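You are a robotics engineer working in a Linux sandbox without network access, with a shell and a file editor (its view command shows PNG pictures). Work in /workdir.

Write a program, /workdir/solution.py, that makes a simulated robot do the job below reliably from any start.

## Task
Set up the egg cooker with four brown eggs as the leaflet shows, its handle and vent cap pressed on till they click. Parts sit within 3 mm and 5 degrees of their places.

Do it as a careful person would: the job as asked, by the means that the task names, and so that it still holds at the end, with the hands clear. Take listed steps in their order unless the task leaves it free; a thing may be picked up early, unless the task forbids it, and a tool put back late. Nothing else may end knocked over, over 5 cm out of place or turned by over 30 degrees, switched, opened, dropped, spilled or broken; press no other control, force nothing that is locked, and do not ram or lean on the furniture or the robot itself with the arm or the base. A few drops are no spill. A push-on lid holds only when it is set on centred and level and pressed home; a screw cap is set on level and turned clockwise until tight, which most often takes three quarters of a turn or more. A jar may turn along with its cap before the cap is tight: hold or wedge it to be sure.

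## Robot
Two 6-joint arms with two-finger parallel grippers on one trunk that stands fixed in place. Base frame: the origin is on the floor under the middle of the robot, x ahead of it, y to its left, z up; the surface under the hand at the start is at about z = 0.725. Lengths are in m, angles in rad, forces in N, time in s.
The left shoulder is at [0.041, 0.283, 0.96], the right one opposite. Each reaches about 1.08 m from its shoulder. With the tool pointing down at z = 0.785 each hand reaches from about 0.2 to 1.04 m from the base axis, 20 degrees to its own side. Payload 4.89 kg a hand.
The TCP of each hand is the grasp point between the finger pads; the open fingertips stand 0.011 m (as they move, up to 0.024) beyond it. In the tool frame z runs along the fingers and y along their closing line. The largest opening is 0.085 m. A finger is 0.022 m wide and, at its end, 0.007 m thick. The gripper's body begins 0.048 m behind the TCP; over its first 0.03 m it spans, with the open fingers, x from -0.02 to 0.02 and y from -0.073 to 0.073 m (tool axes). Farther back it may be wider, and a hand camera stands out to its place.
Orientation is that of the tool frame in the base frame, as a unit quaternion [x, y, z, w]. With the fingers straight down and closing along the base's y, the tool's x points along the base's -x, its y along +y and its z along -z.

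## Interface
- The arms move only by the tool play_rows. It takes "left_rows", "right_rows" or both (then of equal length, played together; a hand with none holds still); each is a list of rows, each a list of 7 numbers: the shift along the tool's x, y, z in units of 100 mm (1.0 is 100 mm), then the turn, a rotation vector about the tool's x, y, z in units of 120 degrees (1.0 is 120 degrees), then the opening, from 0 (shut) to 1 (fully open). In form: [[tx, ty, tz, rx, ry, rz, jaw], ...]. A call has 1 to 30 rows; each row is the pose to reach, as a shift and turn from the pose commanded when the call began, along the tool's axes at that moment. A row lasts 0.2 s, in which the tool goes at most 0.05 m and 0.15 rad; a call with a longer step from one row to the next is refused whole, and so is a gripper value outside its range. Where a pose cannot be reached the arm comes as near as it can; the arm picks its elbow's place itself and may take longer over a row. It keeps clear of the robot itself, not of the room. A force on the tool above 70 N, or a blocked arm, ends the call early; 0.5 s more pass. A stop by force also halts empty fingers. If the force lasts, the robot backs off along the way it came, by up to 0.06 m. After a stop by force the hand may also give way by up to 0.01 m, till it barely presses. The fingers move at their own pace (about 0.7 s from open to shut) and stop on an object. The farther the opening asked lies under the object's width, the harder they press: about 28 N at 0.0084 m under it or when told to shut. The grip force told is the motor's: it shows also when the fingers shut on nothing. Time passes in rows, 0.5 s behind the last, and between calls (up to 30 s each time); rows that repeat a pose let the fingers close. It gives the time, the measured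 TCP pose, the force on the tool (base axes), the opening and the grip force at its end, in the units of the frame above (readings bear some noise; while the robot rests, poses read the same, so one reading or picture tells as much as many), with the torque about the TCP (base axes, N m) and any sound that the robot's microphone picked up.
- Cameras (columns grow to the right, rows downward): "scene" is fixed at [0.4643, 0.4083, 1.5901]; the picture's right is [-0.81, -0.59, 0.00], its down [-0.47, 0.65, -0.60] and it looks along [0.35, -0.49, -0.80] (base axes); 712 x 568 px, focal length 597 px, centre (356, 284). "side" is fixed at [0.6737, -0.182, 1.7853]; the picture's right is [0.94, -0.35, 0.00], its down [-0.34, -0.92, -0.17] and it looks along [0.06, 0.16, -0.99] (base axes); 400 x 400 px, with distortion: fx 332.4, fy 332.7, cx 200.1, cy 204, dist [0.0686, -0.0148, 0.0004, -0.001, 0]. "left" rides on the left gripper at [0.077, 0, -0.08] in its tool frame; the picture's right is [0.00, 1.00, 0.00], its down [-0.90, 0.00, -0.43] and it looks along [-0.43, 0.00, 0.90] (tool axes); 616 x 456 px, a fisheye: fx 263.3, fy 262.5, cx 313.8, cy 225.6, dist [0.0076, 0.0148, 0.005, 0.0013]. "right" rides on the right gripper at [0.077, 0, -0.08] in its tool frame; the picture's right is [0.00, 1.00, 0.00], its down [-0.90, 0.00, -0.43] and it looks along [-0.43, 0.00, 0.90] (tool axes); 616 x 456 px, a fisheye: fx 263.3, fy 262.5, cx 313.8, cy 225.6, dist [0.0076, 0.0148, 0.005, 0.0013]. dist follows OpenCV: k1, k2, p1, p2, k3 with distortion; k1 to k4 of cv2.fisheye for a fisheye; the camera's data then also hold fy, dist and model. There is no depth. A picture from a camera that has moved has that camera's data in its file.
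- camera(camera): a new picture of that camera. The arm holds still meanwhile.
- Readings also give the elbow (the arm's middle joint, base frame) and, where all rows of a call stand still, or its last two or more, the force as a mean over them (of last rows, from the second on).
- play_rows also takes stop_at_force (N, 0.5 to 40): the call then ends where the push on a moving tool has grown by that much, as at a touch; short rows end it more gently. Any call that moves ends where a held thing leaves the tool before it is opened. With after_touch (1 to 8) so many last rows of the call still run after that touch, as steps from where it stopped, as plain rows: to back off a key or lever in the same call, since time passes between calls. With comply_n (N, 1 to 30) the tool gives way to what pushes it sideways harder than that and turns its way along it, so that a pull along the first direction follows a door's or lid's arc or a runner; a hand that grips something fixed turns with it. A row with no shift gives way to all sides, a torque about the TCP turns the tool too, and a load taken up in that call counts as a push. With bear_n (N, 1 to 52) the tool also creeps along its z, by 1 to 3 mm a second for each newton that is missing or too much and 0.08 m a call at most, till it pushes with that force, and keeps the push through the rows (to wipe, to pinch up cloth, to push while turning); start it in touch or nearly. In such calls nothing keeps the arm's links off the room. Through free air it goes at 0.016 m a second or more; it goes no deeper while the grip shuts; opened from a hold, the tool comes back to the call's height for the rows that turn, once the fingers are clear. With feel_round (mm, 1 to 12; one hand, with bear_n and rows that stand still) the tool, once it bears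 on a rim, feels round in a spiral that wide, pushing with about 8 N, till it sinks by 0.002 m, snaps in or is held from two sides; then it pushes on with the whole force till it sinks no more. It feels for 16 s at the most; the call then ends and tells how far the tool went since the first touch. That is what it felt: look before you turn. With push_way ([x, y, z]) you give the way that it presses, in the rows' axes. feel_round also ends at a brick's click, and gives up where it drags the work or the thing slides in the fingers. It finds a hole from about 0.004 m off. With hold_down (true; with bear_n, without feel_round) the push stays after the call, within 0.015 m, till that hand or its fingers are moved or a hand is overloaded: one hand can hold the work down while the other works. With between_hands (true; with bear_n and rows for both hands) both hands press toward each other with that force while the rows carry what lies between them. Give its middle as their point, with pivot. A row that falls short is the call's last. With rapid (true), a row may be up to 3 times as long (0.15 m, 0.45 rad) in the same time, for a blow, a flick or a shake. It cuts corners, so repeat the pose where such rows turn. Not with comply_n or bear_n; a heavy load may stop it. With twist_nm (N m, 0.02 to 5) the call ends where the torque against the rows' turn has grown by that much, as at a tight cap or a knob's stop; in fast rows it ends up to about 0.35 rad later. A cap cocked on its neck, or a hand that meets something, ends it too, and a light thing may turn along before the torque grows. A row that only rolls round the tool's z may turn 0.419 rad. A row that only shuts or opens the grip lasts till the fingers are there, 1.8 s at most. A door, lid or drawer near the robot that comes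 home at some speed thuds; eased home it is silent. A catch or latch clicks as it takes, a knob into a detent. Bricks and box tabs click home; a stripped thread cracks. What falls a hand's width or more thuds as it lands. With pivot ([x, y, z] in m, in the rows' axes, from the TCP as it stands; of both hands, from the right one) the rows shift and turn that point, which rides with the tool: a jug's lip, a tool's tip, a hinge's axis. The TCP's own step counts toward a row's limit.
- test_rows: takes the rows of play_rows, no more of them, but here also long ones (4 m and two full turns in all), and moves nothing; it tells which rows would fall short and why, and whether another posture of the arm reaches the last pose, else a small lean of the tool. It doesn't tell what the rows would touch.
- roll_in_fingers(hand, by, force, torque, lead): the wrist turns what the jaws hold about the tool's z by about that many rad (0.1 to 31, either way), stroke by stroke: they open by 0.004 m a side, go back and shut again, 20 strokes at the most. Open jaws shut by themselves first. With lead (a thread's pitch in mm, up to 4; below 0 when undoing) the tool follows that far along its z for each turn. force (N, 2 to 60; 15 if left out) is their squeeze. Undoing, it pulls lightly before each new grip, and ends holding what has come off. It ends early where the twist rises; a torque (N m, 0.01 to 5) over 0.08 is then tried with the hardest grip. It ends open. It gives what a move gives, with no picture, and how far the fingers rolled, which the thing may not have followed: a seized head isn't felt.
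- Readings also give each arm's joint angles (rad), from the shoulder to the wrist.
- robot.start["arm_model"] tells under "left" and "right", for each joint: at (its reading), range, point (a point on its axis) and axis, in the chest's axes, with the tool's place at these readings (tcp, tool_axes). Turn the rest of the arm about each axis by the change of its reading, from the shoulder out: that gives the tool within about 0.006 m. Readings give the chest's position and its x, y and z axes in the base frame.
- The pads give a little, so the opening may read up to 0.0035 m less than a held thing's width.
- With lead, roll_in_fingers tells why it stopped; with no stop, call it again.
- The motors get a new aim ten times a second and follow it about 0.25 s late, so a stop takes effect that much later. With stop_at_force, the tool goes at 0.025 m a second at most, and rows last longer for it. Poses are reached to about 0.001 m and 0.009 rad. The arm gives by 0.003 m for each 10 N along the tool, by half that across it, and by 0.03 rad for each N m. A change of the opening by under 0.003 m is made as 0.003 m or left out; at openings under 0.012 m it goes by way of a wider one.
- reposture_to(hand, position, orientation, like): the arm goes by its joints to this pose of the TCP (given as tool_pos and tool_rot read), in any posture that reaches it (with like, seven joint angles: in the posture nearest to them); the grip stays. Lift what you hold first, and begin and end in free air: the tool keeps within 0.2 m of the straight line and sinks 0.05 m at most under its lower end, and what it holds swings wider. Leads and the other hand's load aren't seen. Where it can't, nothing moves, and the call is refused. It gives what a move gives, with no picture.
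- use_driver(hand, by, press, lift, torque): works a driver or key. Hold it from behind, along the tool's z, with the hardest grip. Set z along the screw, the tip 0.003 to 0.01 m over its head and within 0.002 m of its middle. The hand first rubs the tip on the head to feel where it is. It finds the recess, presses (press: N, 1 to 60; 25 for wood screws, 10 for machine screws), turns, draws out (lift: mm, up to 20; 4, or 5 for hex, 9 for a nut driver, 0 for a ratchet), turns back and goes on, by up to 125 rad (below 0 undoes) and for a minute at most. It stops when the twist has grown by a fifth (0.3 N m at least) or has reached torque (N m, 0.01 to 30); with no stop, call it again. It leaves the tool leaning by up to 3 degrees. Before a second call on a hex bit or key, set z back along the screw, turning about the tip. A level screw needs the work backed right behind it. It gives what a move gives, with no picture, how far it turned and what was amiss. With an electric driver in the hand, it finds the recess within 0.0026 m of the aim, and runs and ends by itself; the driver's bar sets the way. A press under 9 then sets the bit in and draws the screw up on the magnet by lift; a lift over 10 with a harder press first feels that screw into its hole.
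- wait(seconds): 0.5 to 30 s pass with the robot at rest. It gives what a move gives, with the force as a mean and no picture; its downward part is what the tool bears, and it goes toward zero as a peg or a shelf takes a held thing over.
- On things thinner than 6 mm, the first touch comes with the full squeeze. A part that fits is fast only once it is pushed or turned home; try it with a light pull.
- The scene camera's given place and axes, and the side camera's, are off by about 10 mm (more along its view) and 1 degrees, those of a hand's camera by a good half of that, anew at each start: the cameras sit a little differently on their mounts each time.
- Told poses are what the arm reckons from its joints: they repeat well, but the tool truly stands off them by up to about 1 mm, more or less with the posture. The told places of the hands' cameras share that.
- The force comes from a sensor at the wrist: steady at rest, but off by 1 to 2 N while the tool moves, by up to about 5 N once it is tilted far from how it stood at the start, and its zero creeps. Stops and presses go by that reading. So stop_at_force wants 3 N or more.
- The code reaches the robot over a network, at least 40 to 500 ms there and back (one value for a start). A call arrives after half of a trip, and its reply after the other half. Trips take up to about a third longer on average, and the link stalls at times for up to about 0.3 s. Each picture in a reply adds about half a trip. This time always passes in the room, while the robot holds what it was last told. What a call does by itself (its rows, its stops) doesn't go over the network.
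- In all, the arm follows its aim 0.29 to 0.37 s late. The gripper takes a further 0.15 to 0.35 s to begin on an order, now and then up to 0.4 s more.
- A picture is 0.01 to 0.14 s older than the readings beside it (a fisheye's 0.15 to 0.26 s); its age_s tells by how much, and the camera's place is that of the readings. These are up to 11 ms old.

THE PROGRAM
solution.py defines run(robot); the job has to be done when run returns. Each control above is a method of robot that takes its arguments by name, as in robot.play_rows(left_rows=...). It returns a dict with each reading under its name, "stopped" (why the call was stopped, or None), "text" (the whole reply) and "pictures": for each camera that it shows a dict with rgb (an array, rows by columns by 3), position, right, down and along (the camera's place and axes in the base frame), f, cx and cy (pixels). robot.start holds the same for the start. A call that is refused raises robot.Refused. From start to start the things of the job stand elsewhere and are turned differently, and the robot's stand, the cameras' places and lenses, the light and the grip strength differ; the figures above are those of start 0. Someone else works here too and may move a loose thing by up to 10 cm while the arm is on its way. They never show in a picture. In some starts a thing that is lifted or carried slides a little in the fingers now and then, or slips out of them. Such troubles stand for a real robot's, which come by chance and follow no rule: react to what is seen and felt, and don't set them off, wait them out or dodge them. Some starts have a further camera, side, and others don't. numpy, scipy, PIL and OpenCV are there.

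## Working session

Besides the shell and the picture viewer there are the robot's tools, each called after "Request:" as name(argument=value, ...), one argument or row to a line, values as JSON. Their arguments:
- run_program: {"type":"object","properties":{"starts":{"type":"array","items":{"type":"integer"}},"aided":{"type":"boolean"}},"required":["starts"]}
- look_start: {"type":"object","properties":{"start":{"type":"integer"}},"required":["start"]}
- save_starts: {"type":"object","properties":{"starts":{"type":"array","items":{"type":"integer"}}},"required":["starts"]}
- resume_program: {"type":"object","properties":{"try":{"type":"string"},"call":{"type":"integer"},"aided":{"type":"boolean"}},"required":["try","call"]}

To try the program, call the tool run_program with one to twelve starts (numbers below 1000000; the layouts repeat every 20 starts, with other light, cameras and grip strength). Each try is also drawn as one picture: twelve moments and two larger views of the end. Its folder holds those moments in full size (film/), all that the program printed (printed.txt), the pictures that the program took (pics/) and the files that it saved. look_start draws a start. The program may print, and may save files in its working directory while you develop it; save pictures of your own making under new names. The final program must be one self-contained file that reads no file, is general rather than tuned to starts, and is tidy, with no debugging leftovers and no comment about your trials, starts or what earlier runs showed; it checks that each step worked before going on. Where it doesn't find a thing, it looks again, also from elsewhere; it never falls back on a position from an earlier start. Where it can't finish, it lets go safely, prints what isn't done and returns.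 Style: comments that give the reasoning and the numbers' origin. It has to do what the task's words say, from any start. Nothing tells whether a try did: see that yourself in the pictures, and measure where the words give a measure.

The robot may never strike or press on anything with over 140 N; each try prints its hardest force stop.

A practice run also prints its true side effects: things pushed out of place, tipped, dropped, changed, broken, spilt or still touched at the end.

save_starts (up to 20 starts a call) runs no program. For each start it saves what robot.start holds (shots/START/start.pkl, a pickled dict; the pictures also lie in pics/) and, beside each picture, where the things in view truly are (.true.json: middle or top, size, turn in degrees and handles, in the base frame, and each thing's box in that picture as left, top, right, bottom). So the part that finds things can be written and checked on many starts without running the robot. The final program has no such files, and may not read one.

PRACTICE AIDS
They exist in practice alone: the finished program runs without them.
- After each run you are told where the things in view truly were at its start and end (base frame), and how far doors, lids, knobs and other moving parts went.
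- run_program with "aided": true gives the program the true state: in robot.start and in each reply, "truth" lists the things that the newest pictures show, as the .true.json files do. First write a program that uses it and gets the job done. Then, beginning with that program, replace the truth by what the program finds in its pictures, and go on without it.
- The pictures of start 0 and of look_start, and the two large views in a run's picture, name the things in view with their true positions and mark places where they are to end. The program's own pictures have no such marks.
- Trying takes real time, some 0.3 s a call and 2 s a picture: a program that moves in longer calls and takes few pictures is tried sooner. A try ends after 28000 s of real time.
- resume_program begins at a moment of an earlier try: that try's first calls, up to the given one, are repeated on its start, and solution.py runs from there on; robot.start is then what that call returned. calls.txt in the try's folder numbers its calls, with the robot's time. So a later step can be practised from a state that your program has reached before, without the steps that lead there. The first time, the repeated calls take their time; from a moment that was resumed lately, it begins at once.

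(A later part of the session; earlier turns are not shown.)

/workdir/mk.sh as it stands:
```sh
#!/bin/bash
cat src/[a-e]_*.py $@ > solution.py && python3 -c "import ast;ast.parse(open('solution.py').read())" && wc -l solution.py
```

```bash
cd /workdir; sed -n 1,330p src/d_job.py
```

```text
# ---------------------------------------------------------------- the parts

TABLE = 0.725  # from the task's text
BOARD = TABLE + 8 * MM  # the prep boards' top
RACK_SEAT, LID_SEAT = 50 * MM, 56 * MM  # the base's two ledges, over its foot
HANDLE_SEAT, EGG_SEAT = 14 * MM, 5.4 * MM  # the feet of handle and egg, over the rack's foot
CAP_SEAT = 98 * MM  # the cap's foot, over the lid's foot
CUP_RING = 44.5 * MM  # the cups lie on this circle, midway between the rows of dots
EGG_PIVOT = 21 * MM  # an egg rocks in its conical cup about this point of its axis

# Priors for the fits: deviations of three shifts and three turns.
STANDING = np.array([3 * MM, 3 * MM, 0.3 * MM, 1e-4, 1e-4, 1e-4])
ANY_HEIGHT = np.array([3 * MM, 3 * MM, 5 * MM, 1e-4, 1e-4, 1e-4])
LEANING = np.array([3 * MM, 3 * MM, 3 * MM, 6 * DEG, 6 * DEG, 1e-4])
IN_CUP = np.array([0.3 * MM, 0.3 * MM, 0.8 * MM, 8 * DEG, 8 * DEG, 1e-4])
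IN_FINGERS = np.array([3 * MM, 0.6 * MM, 3 * MM, 1 * DEG, 5 * DEG, 1e-4])  # in tool axes: the pads fix y and the roll
ANY_YAW = np.array([0, 0, 0, 0, 0, 10 * DEG])
SLIDES = ((0, 0), (0, -1), (0, 1), (1, 0), (-1, 0), (0, -2), (0, 2))  # where to try a lost fit again, in 5 mm (x, z)

# Where a part is tried in turn if it meets the rim: the fits have 1 to 1.5 mm of play, so the tries lie 1.4 mm apart.
PROBES = [[np.zeros(3)], [np.zeros(3)] + [1.4 * MM * heading(k * 60 * DEG) for k in (0, 3, 1, 4, 2, 5)],
          [2.7 * MM * heading(k * 30 * DEG) for k in (0, 6, 3, 9, 1, 7, 4, 10, 2, 8, 5, 11)], [np.zeros(3)]]


@dataclass(eq=False)
class Part:
    """How a part is recognised and handled."""
    shape: Shape
    rests: float  # z of its foot where it is laid out
    grip: float  # the TCP's height over the foot, with the fingertips 2 to 3 mm clear of what is below
    width: float
    opening: float
    entry: float  # at this height over its seat it is still clear of the rim that takes it
    caught: float  # a touch higher than this over its seat is on that rim
    score: float  # least value of scan; clutter mostly stays below it
    support: float = 0.0  # least support of an outline fit, likewise
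    shift_error: float = 0.0  # a fit of the part in the fingers can be off by this much
    lean_error: float = 2 * DEG
    squeeze: float = 0.0  # the opening asked for when gripping

    @property
    def name(self):
        return self.shape.name

    @property
    def middle(self):
        """The height at which the pads hold it."""
        return min(self.grip, self.shape.height) - 0.012


# An egg is squeezed by 4 mm only: about half the gripper's force.
RACK_PART = Part(RACK, BOARD, grip=0.031, width=0.018, opening=0.026, entry=0.018, caught=0.003, score=0.35)
HANDLE_PART = Part(HANDLE, BOARD + 0.002, grip=0.074, width=0.019, opening=0.04, entry=0.015, caught=0.006, score=0.2,
                   support=0.55, shift_error=0.0015)
EGG_PART = Part(EGG, BOARD + 0.0053, grip=0.044, width=0.0415, opening=0.056, entry=0.014, caught=0.003, score=0.4,
                support=0.62, shift_error=0.0016, lean_error=7 * DEG, squeeze=0.037)
LID_PART = Part(LID, BOARD, grip=0.116, width=0.0248, opening=0.05, entry=0.013, caught=0.0045, score=0.3,
                support=0.58, shift_error=0.0018)
CAP_PART = Part(CAP, BOARD, grip=0.0335, width=0.032, opening=0.05, entry=0.014, caught=0.004, score=0.4, support=0.4)


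def see(part, views, guess, spread, axes=np.eye(3), others=()):
    """A part's pose near guess, or None if the pictures don't show it there."""
    if part is RACK_PART:
        return fit_dots(views[-1], match_dots(views[-1], guess, 0.015, 5), spread + ANY_YAW)
    fit = fit_outline(views, part.shape, guess, spread, part.middle, others, axes)
    if part is LID_PART:  # the wall's two faces are easily mistaken for each other, so nearby places are tried too
        nudges = 0.7 * np.r_[(axes * spread[:3]).T, -(axes * spread[:3]).T]
        fit = max([fit] + [fit_outline(views, LID, fit.pose.shifted(nudge), spread, part.middle, others, axes, (1.5, 1))
                           for nudge in nudges], key=lambda trial: trial.support)
    if fit.support < part.support or fit.seen < 0.35:
        return None
    if part is CAP_PART:
        return fit_dots(views[-1], match_vents(views[-1], fit.pose), spread + ANY_YAW)
    return fit.pose


def button_azimuth(view, base):
    """Where round the base's wall its green button is, or None. The wall is unrolled from the picture."""
    towards = view.camera.p - base.p
    azimuths = np.arctan2(towards[1], towards[0]) + np.arange(-60, 60.1, 0.5) * DEG
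    wall = np.array([[base.p + 84 * MM * heading(a) + h * UP for a in azimuths] for h in np.arange(10, 31) * MM])
    green = greenness(sample(view.log, view.project(wall)))
    green = np.clip(green - np.median(green) - 0.08, 0, None) * view.sees(wall)
    column = green.sum(0)
    # The button is 16 mm wide: 11 degrees, or 22 columns.
    middle = int(np.argmax(ndimage.uniform_filter1d(column, 22)))
    near = slice(max(middle - 16, 0), middle + 17)
    if np.count_nonzero(green[:, near]) < 80 or not view.sees(wall[10, near]).all():
        return None
    return float(np.average(azimuths[near], weights=np.count_nonzero(green[:, near], 0)))


# ---------------------------------------------------------------- the job

class Job:
    def __init__(self, robot):
        self.left, self.right = Hand(robot, 'left'), Hand(robot, 'right')
        self.seen = {}  # where each part was last seen in this run
        self.base = self.rack = self.lid = None  # the cooker as last seen
        self.button = None  # (azimuth, where the base stood when it was read)
        self.handle_in, self.filled = False, []
        self.top = BOARD + LID.height  # of the tallest thing in the working area

    # ------------------------------------------------------------ getting about

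    def go(self, hand, point, R, opening=None):
        """Takes an empty hand to a pose: up, across at a height clear of everything, and down under guard."""
        level = self.top + 0.036  # fingertips reach 24 mm beyond the TCP
        point = np.array(point, float)
        if apart(point, hand.aim.p) > 0.02:
            hand.rise(level)
            if point[2] < level:
                hand.move([*point[:2], level], R, opening)
        if point[2] >= level:
            hand.move(point, R, opening)
        elif hand.move(point, R, opening, step=0.01, guard=5):
            hand.move(hand.aim.p + 0.03 * UP)
            raise Setback('the hand touched something on its way down')

    def look_from(self, hand, point, yaw=0.0, opening=None):
        self.go(hand, hand.within_reach(point), pointing_down(yaw), opening)
        return hand.look()

    def park(self, hand):
        """Back over the table's near edge, on the hand's own side, where the other arm has room."""
        point = hand.shoulder * [1, 0.8, 0] + [0.5, 0, TABLE + 0.25]
        if apart(point, hand.aim.p) > 0.02 or hand.aim.p[2] < point[2] - 0.02:
            self.go(hand, point, pointing_down())

    def take_turn(self, hand):
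        self.park(self.right if hand is self.left else self.left)
        return hand

    def lookouts(self, hand, last):
        """Pictures to search in: from over the last sighting, then from all over the hand's half of the table."""
        if last is not None:
            yield self.look_from(hand, [*last.p[:2], TABLE + 0.2], 0, hand.FULL_OPENING)
        side = np.sign(hand.shoulder[1])
        for x, y, yaw in ((0.8, 0.22, 0), (0.8, 0.03, 0), (0.7, 0.35, -1.2), (0.68, 0.1, 1.2), (0.85, 0.38, 0)):
            yield self.look_from(hand, [x, side * y, TABLE + 0.23], side * yaw, hand.FULL_OPENING)

    @staticmethod
    def candidates(view, shape, height, least, count=4):
        """Likely places of a part that stands upright at that height, in the patch of table under the camera."""
        under = view.camera.p + 0.06 * view.tool.R[:, 0] * -1
        return [pose for pose, score in scan(view, shape, Pose([*under[:2], height]), (0.19, 0.22), count)
                if score > least]

    # ------------------------------------------------------------ finding things

    def calibrate(self, hand, rack):
        """Finds how the hand's camera really sits (it is off by up to 15 mm), using the rack's dots."""
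        views = [self.look_from(hand, rack.p + height * UP, yaw, hand.FULL_OPENING)
                 for yaw, height in ((0.9, 0.115), (-0.9, 0.1), (0, 0.085))]
        result = calibrate(views, hand.told_mount, rack)
        if result is None:
            raise Setback("the camera's views of the rack don't agree")
        hand.mount, hand.calibrated = result[0], True
        return result[1]

    def find_rack(self, hand):
        for view in self.lookouts(hand, self.seen.get('rack')):
            for guess in self.candidates(view, RACK, BOARD, RACK_PART.score, 2):
                close = self.look_from(hand, guess.p + 0.115 * UP)
                match = match_dots(close, guess, 0.1, 9)
                if match is None:
                    continue
                self.seen['rack'] = match[0]
                rack = fit_dots(close, match, LEANING * 2 + ANY_YAW) if hand.calibrated else self.calibrate(hand, match[0])
                if rack is not None:
                    self.seen['rack'] = rack
                    return rack
        raise Unfinished("the rack can't be found")

    def inspect(self, hand, part, guess):
        """A close look from two sides at a part thought to stand near guess. Its pose, or None."""
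        over = guess.p + (part.grip + 0.05) * UP
        first = self.look_from(hand, over, 0.8 * np.sign(hand.shoulder[1]), part.opening + 0.02)
        second = self.look_from(hand, over, 0, part.opening + 0.02)
        for rough, score in scan(second, part.shape, guess, (0.015, 0.015), 2):
            pose = see(part, [second], rough, ANY_HEIGHT)
            pose = pose and see(part, [first, second], pose, LEANING)
            if pose and pose.tilt < part.lean_error:
                pose = see(part, [first, second], Pose(pose.at(part.middle) - part.middle * UP), ANY_HEIGHT)
            if pose:
                return pose
        return None

    def find(self, hand, part, wanted=lambda pose: True):
        """A loose part's pose. A part that is moved between two looks is searched for once more."""
        for _ in range(2):
            for view in self.lookouts(hand, self.seen.get(part.name)):
                for guess in filter(wanted, self.candidates(view, part.shape, part.rests, part.score, 8)[:6]):
                    pose = self.inspect(hand, part, guess)
                    if pose and wanted(pose):
                        self.seen[part.name] = pose
                        return pose
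        raise Unfinished(f"the {part.name} can't be found standing anywhere")

    def is_loose(self, pose):
        return apart(pose.p, self.base.p) > BASE.radius

    def clutter(self, near=None):
        """What stands in the cooker and can hide an egg; with near, also the cup that an egg there would stand in."""
        things = [(EGG, Pose(self.cup(k)[0])) for k in self.filled]
        if self.handle_in:
            things.append((HANDLE, Pose(self.rack.at(HANDLE_SEAT))))
            things += [(CUP, Pose(self.cup(k)[0])) for k in range(4) if near and apart(near.p, self.cup(k)[0]) < 0.015]
        return things

    def see_base(self, view, shape=BASE_RIM, others=(), search=False):
        """Updates the base's place from a picture. False if it isn't in view where expected (or, searching, at all)."""
        # Before its calibration a camera is off by up to 15 mm, in height too.
        spread, windows = (STANDING, (5, 3, 2, 1.2, 1)) if view.calibrated else (ANY_HEIGHT * 3, (14, 9, 5, 3, 2, 1))
        for guess in self.candidates(view, shape, TABLE, 0.2, 3) if search else [self.base]:
            fit = fit_outline([view], shape, guess, spread, others=others, windows=windows)
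            if fit.support > 0.6 and fit.seen > 0.35:
                self.base = Pose([*fit.pose.p[:2], TABLE])
                return True
        return False

    def find_base(self, hand, shape):
        if self.base and self.see_base(self.look_from(hand, self.base.p + 0.16 * UP, 0, hand.FULL_OPENING), shape):
            return
        for view in self.lookouts(hand, self.base):
            for guess in self.candidates(view, shape, TABLE, 0.3, 2):
                if self.see_base(self.look_from(hand, guess.p + 0.16 * UP), shape, search=True):
                    return
        raise Unfinished("the cooker's base can't be found")

    def read_button(self, hand):
        """The direction of the base's front, which the leaflet shows in line with a row of the rack's dots."""
        if self.button and apart(self.button[1].p, self.base.p) < 2.5 * MM:
            return self.button[0]
        for yaw in (0, 55 * DEG, -55 * DEG):
            # The button stands out from the wall, so it reads true only from straight in front.
            for _ in range(3):
                view = self.look_from(hand, self.base.p - 0.12 * heading(yaw) + 0.15 * UP, yaw, hand.FULL_OPENING)
                azimuth = button_azimuth(view, self.base) if self.see_base(view) else None
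                if azimuth is None:
                    break
                if abs(wrap(azimuth + np.pi - yaw)) < 4 * DEG:
                    self.button = azimuth, self.base
                    return azimuth
                yaw = wrap(azimuth + np.pi)
        raise Setback("the base's button isn't to be seen")

    def see_rack(self, view, reach=0.015):
        """Updates the pose of the rack in the base from a picture. False if too few of its dots show."""
        guess = self.rack or self.base.shifted(RACK_SEAT * UP)
        level = Pose([*guess.p[:2], TABLE + RACK_SEAT], turn(UP * guess.yaw))
        match = match_dots(view, level, reach, 5 if reach < 0.02 else 8)
        # With few dots in sight, height and tilt can't be told from the place, so they are taken as known.
        many = match is not None and len(match[1]) >= 10
        rack = fit_dots(view, match, (LEANING if many else STANDING) + ANY_YAW)
        if rack is None:
            return False
        if apart(rack.p, self.base.p) > 4 * MM:
            self.base = Pose([*rack.p[:2], TABLE])
        self.rack = rack
        return True

    def find_cooker(self, hand):
        """Looks down on the base with the rack in it. False if the rack isn't there."""
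        for attempt in range(2):
            view = self.look_from(hand, [*self.base.p[:2], TABLE + 0.17], 0, hand.FULL_OPENING)
            if self.see_rack(view) and self.see_base(view):
                return True
            if attempt == 0:
                self.find_base(hand, BASE_RIM)
        return False

    # ------------------------------------------------------------ picking up and setting down

    def pick(self, hand, part, pose, yaw, lift):
        """Takes a part, last seen at pose, and lifts its foot to z = lift."""
        axis = pose.axis if pose.tilt > 1.2 * DEG else UP
        for lean in np.arange(0, 25, 8) * DEG:  # leaning the fingers outward gains reach
            R = swing(UP, axis) @ pointing_down(yaw, lean)
            if hand.can_reach(Pose([*pose.p[:2], lift + part.grip], R)):
                break
        else:
            raise Unfinished(f'the {part.name} is out of reach')

        def grasp_point(p):
            return p.at(part.grip - 0.012) - 0.012 * R[:, 2]

        # The part may be moved at any time, so it is checked just above it and again with the fingers round it.
        self.go(hand, grasp_point(pose) - 0.036 * R[:, 2], R, part.opening)
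        for height in (0.036, 0):
            again = see(part, [hand.look()], pose, STANDING, others=self.clutter(pose))
            if again is None or apart(again.p, pose.p) > 5 * MM:
                raise Setback(f'the {part.name} is no longer where it was seen')
            pose = self.seen[part.name] = again
            off_centre = apart(grasp_point(pose), hand.tool.p) > 1.5 * MM
            if (height or off_centre) and hand.move(grasp_point(pose), step=0.005, guard=4):
                raise Setback(f'a finger touched something beside the {part.name}')
        self.grip(hand, part, pose)
        hand.move(hand.aim.p + 0.02 * axis, step=0.005)  # straight out of its holder first
        self.lift(hand, lift)

    @staticmethod
    def grip(hand, part, pose):
        hand.set_fingers(part.squeeze)
        if abs(hand.gap - part.width) > 2.8 * MM:
            raise Setback(f'the fingers shut at {hand.gap / MM:.0f} mm, which is not the width of the {part.name}')
        held = hand.tool.inverse() @ pose
        held = held.shifted([0, -held.at(part.middle)[1], 0])  # the fingers centre what they shut on
        hand.load, hand.clicked = Load(part, held, hand.gap, hand.tool @ held), False

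    @staticmethod
    def lift(hand, height):
        hand.rise(height + hand.tool.p[2] - hand.carried.p[2], step=0.012)

    def check_hold(self, hand):
        """Takes a picture, and updates from it the pose of the held part, which may have slid. Gives the picture.

        A change within the error of the fit is ignored: the place where the part was gripped is known better.
        """
        view, part, others = hand.look(), hand.load.part, self.clutter()
        guess = view.tool @ hand.load.held
        if part is RACK_PART:
            pose = see(part, [view], guess, LEANING)
        else:
            starts = (guess.shifted(view.tool.R @ [x, 0, z] * 5 * MM) for x, z in SLIDES)
            pose = next(filter(None, (see(part, [view], at, IN_FINGERS, view.tool.R, others) for at in starts)), None)
            if pose and np.arccos(min(pose.axis @ guess.axis, 1)) < part.lean_error:
```

```bash
cd /workdir; sed -n 330,640p src/d_job.py; cat zdev.py zinj.py; cat dev.py; cat rep.sh; cat ed.py
```

```text
            if pose and np.arccos(min(pose.axis @ guess.axis, 1)) < part.lean_error:
                slid = guess.shifted(pose.at(part.middle) - guess.at(part.middle))
                pose = see(part, [view], slid, IN_FINGERS * [1, 1, 1, 0.01, 0.01, 1], view.tool.R, others) or slid
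                if np.linalg.norm(pose.p - guess.p) < part.shift_error:
                    pose = None
        if pose:
            hand.load.held = view.tool.inverse() @ pose
        return view

    def set_down(self, hand, target, refresh):
        """Carries the held part to its place and lowers it till it touches there.

        target() gives the place of its foot and the tool's yaw; refresh(view) updates what that rests on and is
        False if the picture doesn't show it.
        """
        part, carry = hand.load.part, hand.carried.p[2]

        def over(height):
            place, yaw = target()
            R = pointing_down(yaw)
            R = swing(R @ hand.load.held.axis, UP) @ R
            return np.r_[place[:2], height] - R @ hand.load.held.p, R

        def goes_in(offset):
            """A light touch, so that nothing is dragged along. True if the part gets down to its seat."""
            point, R = over(seat + part.entry - 3 * MM)
            hand.rise(point[2])
            hand.move(point + offset, R)
            touched = hand.move(over(seat - 5 * MM)[0] + offset, step=0.002, guard=3.5)
            self.check_hold(hand)
            return (touched or hand.clicked) and hand.carried.p[2] < seat + part.caught

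        for offsets in PROBES:
            for _ in range(4):
                aimed = over(carry)
                hand.move(*aimed, step=0.03)
                if not refresh(self.check_hold(hand)):
                    self.search_while_holding(hand)
                elif apart(over(carry)[0], aimed[0]) < 0.01:
                    break
            else:
                raise Setback(f"the {part.name}'s place isn't to be seen")
            before, seat = target()[0], target()[0][2]
            if apart(over(carry)[0], hand.aim.p) > 2 * MM:
                hand.move(*over(carry))
            if not hand.move(*over(seat + part.entry), step=0.01, guard=4):
                refresh(self.check_hold(hand))  # from this close the load may hide its place: then the last look counts
                if apart(target()[0], before) < 3 * MM and any(map(goes_in, offsets)):
                    return
            if hand.clicked:  # it is fast, so it must not be lifted
                return
            self.lift(hand, carry)
        raise Setback(f"the {part.name} doesn't go into its place")

    def search_while_holding(self, hand):
        """Looks for a base that was moved, from places where the load doesn't hide it."""
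        side, shape = np.sign(hand.shoulder[1]), hand.load.part.shape
        for shift in ([0, 0, 0], [0.02, 0.14 * side, 0], [-0.1, 0.05 * side, 0]):
            if any(shift):
                hand.move(hand.within_reach(np.r_[(self.base.p + shift)[:2], hand.aim.p[2]]), step=0.03)
            view, old = hand.look(), self.base
            if self.see_base(view, others=[(shape, hand.carried)] * (shape is not LID), search=True):
                self.rack = self.rack and self.rack.shifted(self.base.p - old.p)
                return

    def press_home(self, hand, seat):
        """Presses straight down, harder each time, till the click is heard. Push fits take 6 to 30 N."""
        for force in (14, 22, 30, 36):
            if not hand.clicked:
                hand.press(force)
        if not hand.clicked:
            self.check_hold(hand)
            if hand.carried.p[2] > seat + hand.load.part.caught:
                raise Setback(f"the {hand.load.part.name} didn't click")
            print(f'No click was heard, but the {hand.load.part.name} is down on its seat.')

    @staticmethod
    def release(hand, clearance):
        hand.let_go(min(hand.load.part.opening, hand.load.part.width + 0.012))
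        hand.move(hand.aim.p - clearance * hand.aim.R[:, 2], step=0.015)

    def free_hand(self, hand):
        """After a setback: sets down what the hand still holds where it was taken from, opens, and lifts clear."""
        if hand.load and not hand.clicked:
            home = hand.load.home @ hand.load.held.inverse()
            try:
                self.lift(hand, self.top + 0.006)
                hand.move([*home.p[:2], hand.aim.p[2]], home.R, step=0.03)
                hand.move(home.p - 0.005 * UP, step=0.005, guard=4)
            except Setback:
                pass
        hand.let_go(min(max(hand.opening, hand.gap + 0.01), hand.FULL_OPENING))
        hand.rise(self.top + 0.036, step=0.015)

    # ------------------------------------------------------------ the leaflet's steps

    def draw_base_in(self):
        """Slides the base towards the robot, no farther than it takes for the left hand to reach the farthest cup."""
        reach = 0.905 - CUP_RING - 5 * MM  # fingers down, an arm reaches 0.905 m at the height eggs are carried
        shoulder = self.left.shoulder
        for _ in range(4):
            self.find_base(self.take_turn(self.left), BASE)
            if apart(self.base.p, shoulder) < reach + 8 * MM:
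                return
            x, y = self.base.p[:2]
            goal = shoulder[0] + np.sqrt(max(reach ** 2 - (y - shoulder[1]) ** 2, 0.3))
            # Shut fingers go inside, 8 mm over the heating plate, and meet the near wall 62 mm from the middle.
            inside = np.array([x - 0.035, y, TABLE + 0.072])
            hand = self.left if apart(inside, shoulder) < 0.905 else self.take_turn(self.right)
            self.go(hand, inside, pointing_down(), 0)
            hand.move([goal - 0.062, y, inside[2]], step=0.005, guard=15)
            hand.move(hand.aim.p + [0.015, 0, 0.005])
            self.base = Pose([hand.aim.p[0] + 0.047, y, TABLE])
        raise Setback("the base doesn't come within reach")

    def rack_errors(self, hand):
        """How far the rack in the base is off: sideways, in height, in tilt and in turn."""
        front = self.read_button(hand)
        return (apart(self.rack.p, self.base.p), abs(self.rack.p[2] - TABLE - RACK_SEAT), self.rack.tilt,
                abs(wrap(self.rack.yaw - front, np.pi / 2)))

    def put_rack(self, attempt):
        hand = self.take_turn(self.left)
        # About half of what the task allows at first, so that the eggs have room too; later, what it allows.
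        limits = (1.8 * MM, 1.5 * MM, 1.5 * DEG, 2.2 * DEG) if attempt < 3 else (2.7 * MM, 2 * MM, 2 * DEG, 4.5 * DEG)
        if self.rack and self.find_cooker(hand):
            if np.all(np.array(self.rack_errors(hand)) < limits):
                return
            rack, lift = self.rack, TABLE + RACK_SEAT + RACK_PART.entry + 0.004
        else:
            self.rack = None
            rack, lift = self.find_rack(hand), TABLE + 0.082  # 11 mm over the eggs in their tray
            self.draw_base_in()
        front = self.read_button(hand)

        def target():
            if apart(self.base.p, hand.shoulder) > 0.9:
                raise Setback('the base has been moved out of reach')
            return self.base.at(RACK_SEAT), wrap(front - (Pose(UP, pointing_down()) @ hand.load.held).yaw, np.pi / 2)

        def refresh(view):
            self.rack = hand.carried
            return self.see_base(view, others=[(RACK, hand.carried)])

        # The fingers close along a row of dots: only there is room for them between the cups.
        self.pick(hand, RACK_PART, rack, wrap(rack.yaw, np.pi / 2), lift)
        self.set_down(hand, target, refresh)
        self.rack = hand.carried
        self.release(hand, 0.04)
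        if not self.find_cooker(hand):
            raise Setback("the rack isn't in the base")
        if np.any(np.array(self.rack_errors(hand)) > limits):
            raise Setback('the rack is off its place')

    def centre_rack(self, hand):
        """Slides the rack to the middle of its play in the base, by the handle that the hand holds in it."""
        for _ in range(3):
            view = hand.look()
            if not (self.see_rack(view) and self.see_base(view)) or not 0.9 * MM < apart(self.rack.p, self.base.p):
                return
            hand.move(hand.aim.p + (self.base.p - self.rack.p) * [1, 1, 0])

    def put_handle(self, attempt):
        hand = self.take_turn(self.right)
        if not hand.calibrated:
            if attempt:
                self.find_base(hand, BASE_RIM)
            view = self.look_from(hand, self.base.p + 0.17 * UP, 0, hand.FULL_OPENING)
            match = match_dots(view, Pose(self.base.at(RACK_SEAT), self.rack.R), 0.12, 9)
            if match is None:
                raise Setback("the rack isn't to be seen")
            self.rack = self.calibrate(hand, match[0])
            self.base = Pose([*self.rack.p[:2], TABLE])
        self.pick(hand, HANDLE_PART, self.find(hand, HANDLE_PART), 0, self.top + 0.006)
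        self.set_down(hand, lambda: (self.rack.at(HANDLE_SEAT), 0), lambda view: self.see_rack(view, 0.03))
        self.centre_rack(hand)
        self.press_home(hand, TABLE + RACK_SEAT + HANDLE_SEAT)
        self.handle_in, self.top = True, TABLE + RACK_SEAT + HANDLE_SEAT + HANDLE.height
        self.release(hand, 0.04)

    def cup(self, k):
        """Foot of the egg in cup k, and the tool's yaw there: the fingers close round the rack, clear of the handle."""
        azimuth = wrap(self.rack.yaw, np.pi / 2) + (-45, 45, -135, 135)[k] * DEG
        return self.rack.p + CUP_RING * heading(azimuth) + EGG_SEAT * UP, wrap(azimuth, np.pi)

    def see_egg(self, hand, k):
        """The pose of the egg in cup k, from two slanting views that show its lean; None if there is no egg."""
        views = []
        for yaw in (-80 * DEG, 0, 80 * DEG)[::1 if hand.yaw < 0 else -1]:
            point = [*(self.cup(k)[0] - 0.035 * heading(yaw))[:2], self.top + 0.036]
            views.append(self.look_from(hand, point, yaw, hand.FULL_OPENING))
            self.see_rack(views[-1])
        upright = Pose(self.cup(k)[0])
        fit = fit_outline(views, EGG, upright, IN_CUP, EGG_PIVOT, self.clutter(upright), windows=(8, 5, 3, 2, 1.2, 1))
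        return fit.pose if fit.support > 0.6 else None

    def put_egg(self, attempt, k):
        hand = self.take_turn(self.left)
        if (k == 0 or attempt) and not self.find_cooker(hand):
            raise Setback("the rack isn't to be seen")
        egg = self.see_egg(hand, k) if attempt else None
        if egg is None:
            egg = self.find(hand, EGG_PART, self.is_loose)
            self.pick(hand, EGG_PART, egg, 0, self.top + 0.006)
        elif egg.tilt > 4 * DEG:
            self.pick(hand, EGG_PART, egg, self.cup(k)[1], self.cup(k)[0][2] + 0.03)
        if hand.load:
            self.set_down(hand, lambda: self.cup(k), self.see_rack)
            self.release(hand, 0.05)
            egg = self.see_egg(hand, k)
            if egg is None or egg.tilt > 4 * DEG:
                raise Setback("the egg doesn't stand upright in its cup")
        self.filled.append(k)

    def true_up_rack(self, attempt):
        """Setting the eggs down may have nudged the rack to the edge of its play."""
        hand = self.take_turn(self.right)
        if not self.find_cooker(hand):
            raise Setback("the rack isn't to be seen")
        if apart(self.rack.p, self.base.p) > 1.9 * MM:
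            handle = Pose(self.rack.at(HANDLE_SEAT))
            self.go(hand, handle.at(HANDLE_PART.grip + 0.005), pointing_down(self.cup(0)[1] + 45 * DEG), 0.03)
            self.grip(hand, HANDLE_PART, handle)
            self.centre_rack(hand)
            self.release(hand, 0.04)

    def lid_is_down(self, hand):
        """Touches the lid's neck with shut fingers: a lid caught on the rim stands 4 mm or more too high."""
        level = TABLE + LID_SEAT + LID.height + finger_reach(0)
        self.go(hand, [*self.lid.p[:2], level + 0.012], pointing_down(), 0)
        touched = hand.move([*self.lid.p[:2], level - 0.005], step=0.002, guard=3.5)
        error = hand.tool.p[2] - level
        hand.rise(level + 0.015)
        if not touched:
            raise Setback("the lid isn't on the base")
        return error < 2 * MM

    def put_lid(self, attempt):
        hand = self.take_turn(self.right)
        lid = self.lid and self.inspect(hand, LID_PART, self.lid)
        lid = lid or self.find(hand, LID_PART, self.is_loose)
        self.pick(hand, LID_PART, lid, 0, TABLE + RACK_SEAT + HANDLE_SEAT + HANDLE.height + 0.008)
        self.set_down(hand, lambda: (self.base.at(LID_SEAT), 0), self.see_base)
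        self.lid, self.top = hand.carried, TABLE + LID_SEAT + LID.height
        self.release(hand, 0.03)
        if not self.lid_is_down(hand):
            raise Setback('the lid is caught on the rim')

    def put_cap(self, attempt):
        hand = self.take_turn(self.right)
        # The lid has about 1 mm of play in the base; the fingers' last place on its neck tells which way it lies.
        offset = (self.lid.p - self.base.p) * [1, 1, 0]
        neck = unit(offset) * min(np.linalg.norm(offset) / 2, MM) + (LID_SEAT + CAP_SEAT) * UP
        cap = self.find(hand, CAP_PART, self.is_loose)
        self.pick(hand, CAP_PART, cap, 0, self.top + 0.012)
        self.set_down(hand, lambda: (self.base.p + neck, 0), lambda view: self.see_base(view, others=[(CAP, hand.carried)]))
        self.press_home(hand, TABLE + LID_SEAT + CAP_SEAT)
        self.top = TABLE + LID_SEAT + CAP_SEAT + CAP.height
        self.release(hand, 0.04)
        view = hand.look()
        self.see_base(view)
        cap = see(CAP_PART, [view], Pose(self.base.p + neck), LEANING)
        if cap is None or np.linalg.norm(cap.p - self.base.at(LID_SEAT + CAP_SEAT)) > 3 * MM:
            raise Unfinished("the cap clicked, but doesn't look to be in its place")

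    def run(self):
        steps = [('rack into the base', self.left, self.put_rack), ('handle into the rack', self.right, self.put_handle)]
        steps += [(f'egg {k + 1} into its cup', self.left, lambda attempt, k=k: self.put_egg(attempt, k)) for k in range(4)]
        steps += [('rack centred', self.right, self.true_up_rack)]
        steps += [('lid onto the base', self.right, self.put_lid), ('vent cap onto the lid', self.right, self.put_cap)]
        try:
            while steps:
                name, hand, step = steps[0]
                for attempt in range(6):
                    try:
                        step(attempt)
                        break
                    except Setback as setback:
                        print(f'{name}: {setback}')
                        self.free_hand(hand)
                else:
                    raise Unfinished('too many setbacks')
                steps.pop(0)
            print('The egg cooker is set up.')
        except Unfinished as reason:
            print(f'Stopped: {reason}. Not done: ' + ', '.join(step[0] for step in steps))
            self.free_hand(steps[0][1])
        for hand in (self.left, self.right):
            self.park(hand)


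def run(robot):
    Job(robot).run()


# ======== development shim: logs only; the truth is never used for control
import pickle as _pk, traceback as _tb, time as _tm
_T=open('trace.txt','w'); _LOG=[]; _S={'truth':None,'t':0}
_N={'egg':'brown egg','base':'egg cooker base','handle':'rack handle','cap':'steam vent cap','lid':'dome lid','rack':'egg rack'}
def _P(*a): print(f"{_S['t']:6.1f}",*a,file=_T); _T.flush()
def _f(v,n=1): return '['+' '.join(f'{x:.{n}f}' for x in np.ravel(v))+']'
def _ps(p): return 'None' if p is None else f'{_f(p.p*1e3)} lean{_f(p.axis[:2]/DEG)} yaw {p.yaw/DEG:.1f}'
def _tr(name,p):
    if not _S['truth'] or p is None: return ''
    T=[t for t in _S['truth'] if t['name']==_N[name]]
    if not T: return ''
    t=min(T,key=lambda t:np.linalg.norm(np.array(t['centre'])-p.p)); h={'egg':57.2,'base':64,'handle':68,'cap':24,'lid':106,'rack':24}[name]*MM/2
    return f"| err{_f((p.at(h)-t['centre'])*1e3)} ttilt {t['tilt']} tyaw {t['yaw']+90:.0f}"
_print=print
def print(*a,**k):
    if 'file' not in k: _P('PRINT',*a)
    _print(*a,**k)
class _Rob:
    def __init__(s,r): s.r=r; s.start=r.start; s.Refused=r.Refused; s.n=0
    def __getattr__(s,n):
        def f(**k):
            rep=getattr(s.r,n)(**k); s.n+=1
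            if rep.get('truth'): _S['truth']=rep['truth']
            _S['t']=rep.get('time',_S['t']); _S['n']=s.n; _S['text']=rep['text']
            return rep
        return f
def _wrap(o,n,after,before=None):
    f=o[n] if isinstance(o,dict) else o.__dict__[n]; st=isinstance(f,staticmethod); f=f.__func__ if st else f
    def g(*a,**k):
        if before: before(*a,**k)
        try: r=f(*a,**k)
        except Setback:
            if n=='play': after('SLIP',*a,**k)
            raise
        after(r,*a,**k); return r
    if isinstance(o,dict): o[n]=g
    else: setattr(o,n,staticmethod(g) if st else g)
def _look(v,h):
    v.n=len(_LOG); _LOG.append(dict(tag=_S.get('tag',''),side=h.side,pic=v.picture,p=v.tool.p,R=v.tool.R,mount=(h.mount.p,h.mount.R),truth=_S['truth'],gap=h.gap)); _P(f'  look #{v.n} call {_S["n"]}',h.side,_f(v.tool.p*1e3),f'yaw {h.yaw/DEG:.0f}')
_wrap(Hand,'look',_look)
def _pl(h,rows,**o): _S['aim']=h.aim@Pose(np.array(rows[-1][:3])*0.1)
def _play(r,h,rows,**o):
    x=[l[:110] for l in _S['text'].split('\n') if l.startswith('heard') or 'feel' in l or 'felt' in l or 'out of reach' in l]
    _P('    play',h.side[0],len(rows),_f(h.tool.p*1e3),'e',_f((h.tool.p-_S['aim'].p)*1e3),'F',_f(h.force),f'gap {h.gap*1e3:.1f}',o or '',r if r=='SLIP' else 'STOP' if r else '',x or '')
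_wrap(Hand,'play',_play,_pl)
G=globals()
_wrap(G,'fit_outline',lambda r,v,s,g,*a,**k:_P('    fit',s.name,[w.n for w in v],f'sup {r.support:.2f} seen {r.seen:.2f}',_ps(r.pose),_tr(s.name,r.pose)))
_wrap(G,'fit_dots',lambda r,v,m,s:_P('    dots',v.n,m and len(m[1]),_ps(r),_tr('rack' if m and m[1][0,2]<0.01 else 'cap',r)))
_wrap(G,'scan',lambda r,v,s,*a:_P('    scan',s.name,v.n,*[f'{_f(p.p[:2]*1e3,0)}{c:.2f}' for p,c in r[:5]]))
_wrap(G,'calibrate',lambda r,v,m,k:_P('  calib',r and (_f((r[0].p-m.p)*1e3),_ps(r[1]),_tr('rack',r[1]))))
_wrap(G,'button_azimuth',lambda r,v,b:_P('  button',r and f'{wrap(r-np.pi)/DEG:.1f}',_tr('base',b)))
_wrap(Job,'check_hold',lambda r,j,h:_P('  HOLD',h.load.part.name,_ps(h.load.held),_tr(h.load.part.name,h.carried)))
_wrap(Job,'see_egg',lambda r,j,h,k:_P('  EGG',k,r and f'tilt {r.tilt/DEG:.1f}',_tr('egg',r)))
_wrap(Job,'lid_is_down',lambda r,j,h:_P('  LID',r))
_wrap(Job,'rack_errors',lambda r,j,h:_P('  RACKERR',_f(np.array(r)/[MM,MM,DEG,DEG])))
def _st(n):
    def b(j,*a): _S['tag']=n; _P('STEP',n,a,'call',_S.get('n'))
    return b
for _n in ('put_rack','put_handle','put_egg','true_up_rack','put_lid','put_cap'): _wrap(Job,_n,lambda *a:None,_st(_n))
_run=run
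def run(robot):
    try: _run(_Rob(robot))
    except Exception: _P('CRASH',_tb.format_exc()); _print(_tb.format_exc()[-600:])
    finally:
        _P('END cpu',round(_tm.process_time()),'calls',_S.get('n'))
        for e in _LOG: e['pic']=dict(e['pic'],rgb=cv2.imencode('.png',e['pic']['rgb'])[1] if _KEEP else None)
        _pk.dump(_LOG,open('log.pkl','wb'))
_KEEP=False

# ======== experiment: aim beside the place on purpose, to try the ways back
_sd=Job.set_down
def _sd2(j,h,target,refresh):
    n=h.load.part.name
    if n not in ('handle','lid','cap'): return _sd(j,h,target,refresh)
    g=np.random.default_rng(int(abs(j.left.robot.start['left_tool_pos'][0]*1e4+j.base.p[0]*1e5))+len(n)); d=heading(g.uniform(0,6.3))*g.uniform(1.5,4)*MM
    _P('INJECT',n,_f(d*1e3),_f(np.linalg.norm(d)*1e3))
    return _sd(j,h,lambda:(target()[0]+d,target()[1]),refresh)
Job.set_down=_sd2
import glob,pickle,os,time,sys
for f in sorted(glob.glob('src/[a-e]_*.py')): exec(compile(open(f).read(),f,'exec'))
from mont import mont
def save(a,b):
    if isinstance(b,str): a,b=b,a
    cv2.imwrite(a,b[:,:,::-1])
np.set_printoptions(precision=2,suppress=True,linewidth=200)
c,s=np.cos(np.radians(25.7)),np.sin(np.radians(25.7))
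NOM=Pose([0.077,0,-0.08],np.array([[0,1,0],[-c,0,-s],[-s,0,c]]).T)
def mkview(e,mount):
    v=View(e['pic'],Pose(e['p'],camera_axes(e['pic'])@NOM.R.T),mount,e['gap']); v.e=e; return v
def tr(e,name,near=None):
    T=[t for t in e['truth'] if t['name']==name]
    if not T: return None
    near=e['p'] if near is None else near
    return min(T,key=lambda t:np.linalg.norm(np.array(t['centre'])-near))
def tpose(t):
    return Pose([*t['centre'][:2],(t['foot_top_z'][0]+t['centre'][2]-t['size'][2]/2)/2],turn(UP*np.radians(t['yaw']+90)))
def loadrun(run,verbose=False):
    L=pickle.load(open(run+'/log.pkl','rb')); f=run+'/cal.pkl'
    if os.path.exists(f) and not verbose: M={k:Pose(*v) for k,v in pickle.load(open(f,'rb')).items()}
    else:
        M={}
        for side in ('left','right'):
            E=[e for e in L if e['tag']=='egg rack' and e['side']==side and e['p'][2]<0.9][:3]
            if len(E)<3: continue
            t=tpose(tr(E[0],'egg rack')); t.p[2]=0.733 if side=='left' else 0.775
            t0=time.time(); V=[mkview(e,NOM) for e in E]; r=calibrate(V,NOM,t)
            if r is None: print(run,side,'FAILED',[m and len(m[1]) for m in [match_dots(v,t,0.04,8) for v in V]]); continue
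            M[side]=r[0]
            if verbose:
                V=[mkview(e,r[0]) for e in E]
                P=[fit_dots(v,match_dots(v,r[1],0.02,7),np.array([.01,.01,.01,.1,.1,.1])) for v in V]
                print(run[5:],side,(r[0].p-NOM.p)*1e3,Rotation.from_matrix(r[0].R@NOM.R.T).as_rotvec()/DEG,'rack',(r[1].p-t.p)*1e3,round((r[1].yaw-t.yaw)/DEG,1),'views',np.abs([(p.p-r[1].p)*1e3 for p in P]).max(0),round(max(p.tilt for p in P)/DEG,2),round(time.time()-t0,1))
        pickle.dump({k:(v.p,v.R) for k,v in M.items()},open(f,'wb'))
    return [mkview(e,M[e['side']]) for e in L if e['side'] in M]
RUNS=sorted(glob.glob('runs/00[89]*'))
import re
from PIL import Image
def loadnew(run):
    L=pickle.load(open(run+'/log.pkl','rb')); V=[]
    F=sorted([f for f in glob.glob(run+'/pics/*.png') if '/000_' not in f],key=lambda f:int(os.path.basename(f).split('_')[0]))
    assert len(F)==len(L),(len(F),len(L))
    class Lazy:
        def __len__(s): return len(L)
        def __getitem__(s,i):
            e=L[i]; f=F[i]
            v=View(dict(e['pic'],rgb=np.array(Image.open(f).convert('RGB'))),Pose(e['p'],e['R']),Pose(*e['mount']),e['gap']); v.e=e; v.n=i; return v
    z=Lazy(); z.L=L; return z
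#!/bin/bash
# rep.sh run-glob pattern
for r in runs/$1*; do echo "== ${r#runs/}"; grep -E "$2" $r/trace.txt | sed -E 's/ +/ /g; s/lean\[-?0.0 -?0.0\] //' | cut -c1-${3:-130}; done
def sub(f,a,b):
    s=open('src/'+f).read(); assert s.count(a)==1,(f,s.count(a),a[:70]); open('src/'+f,'w').write(s.replace(a,b))
def between(f,a,z,b):
    s=open('src/'+f).read(); assert s.count(a)==1,(f,s.count(a),a[:70]); i=s.index(a); j=s.index(z,i+len(a)); open('src/'+f,'w').write(s[:i]+b+s[j:])
```

```bash
cd /workdir; ./mk.sh zdev.py; df -h /workdir | tail -1; du -sh runs; nproc
```

```text
1341 solution.py
/dev/vda        252G  4.2G   77G   6% /
2.7G	runs
2
```

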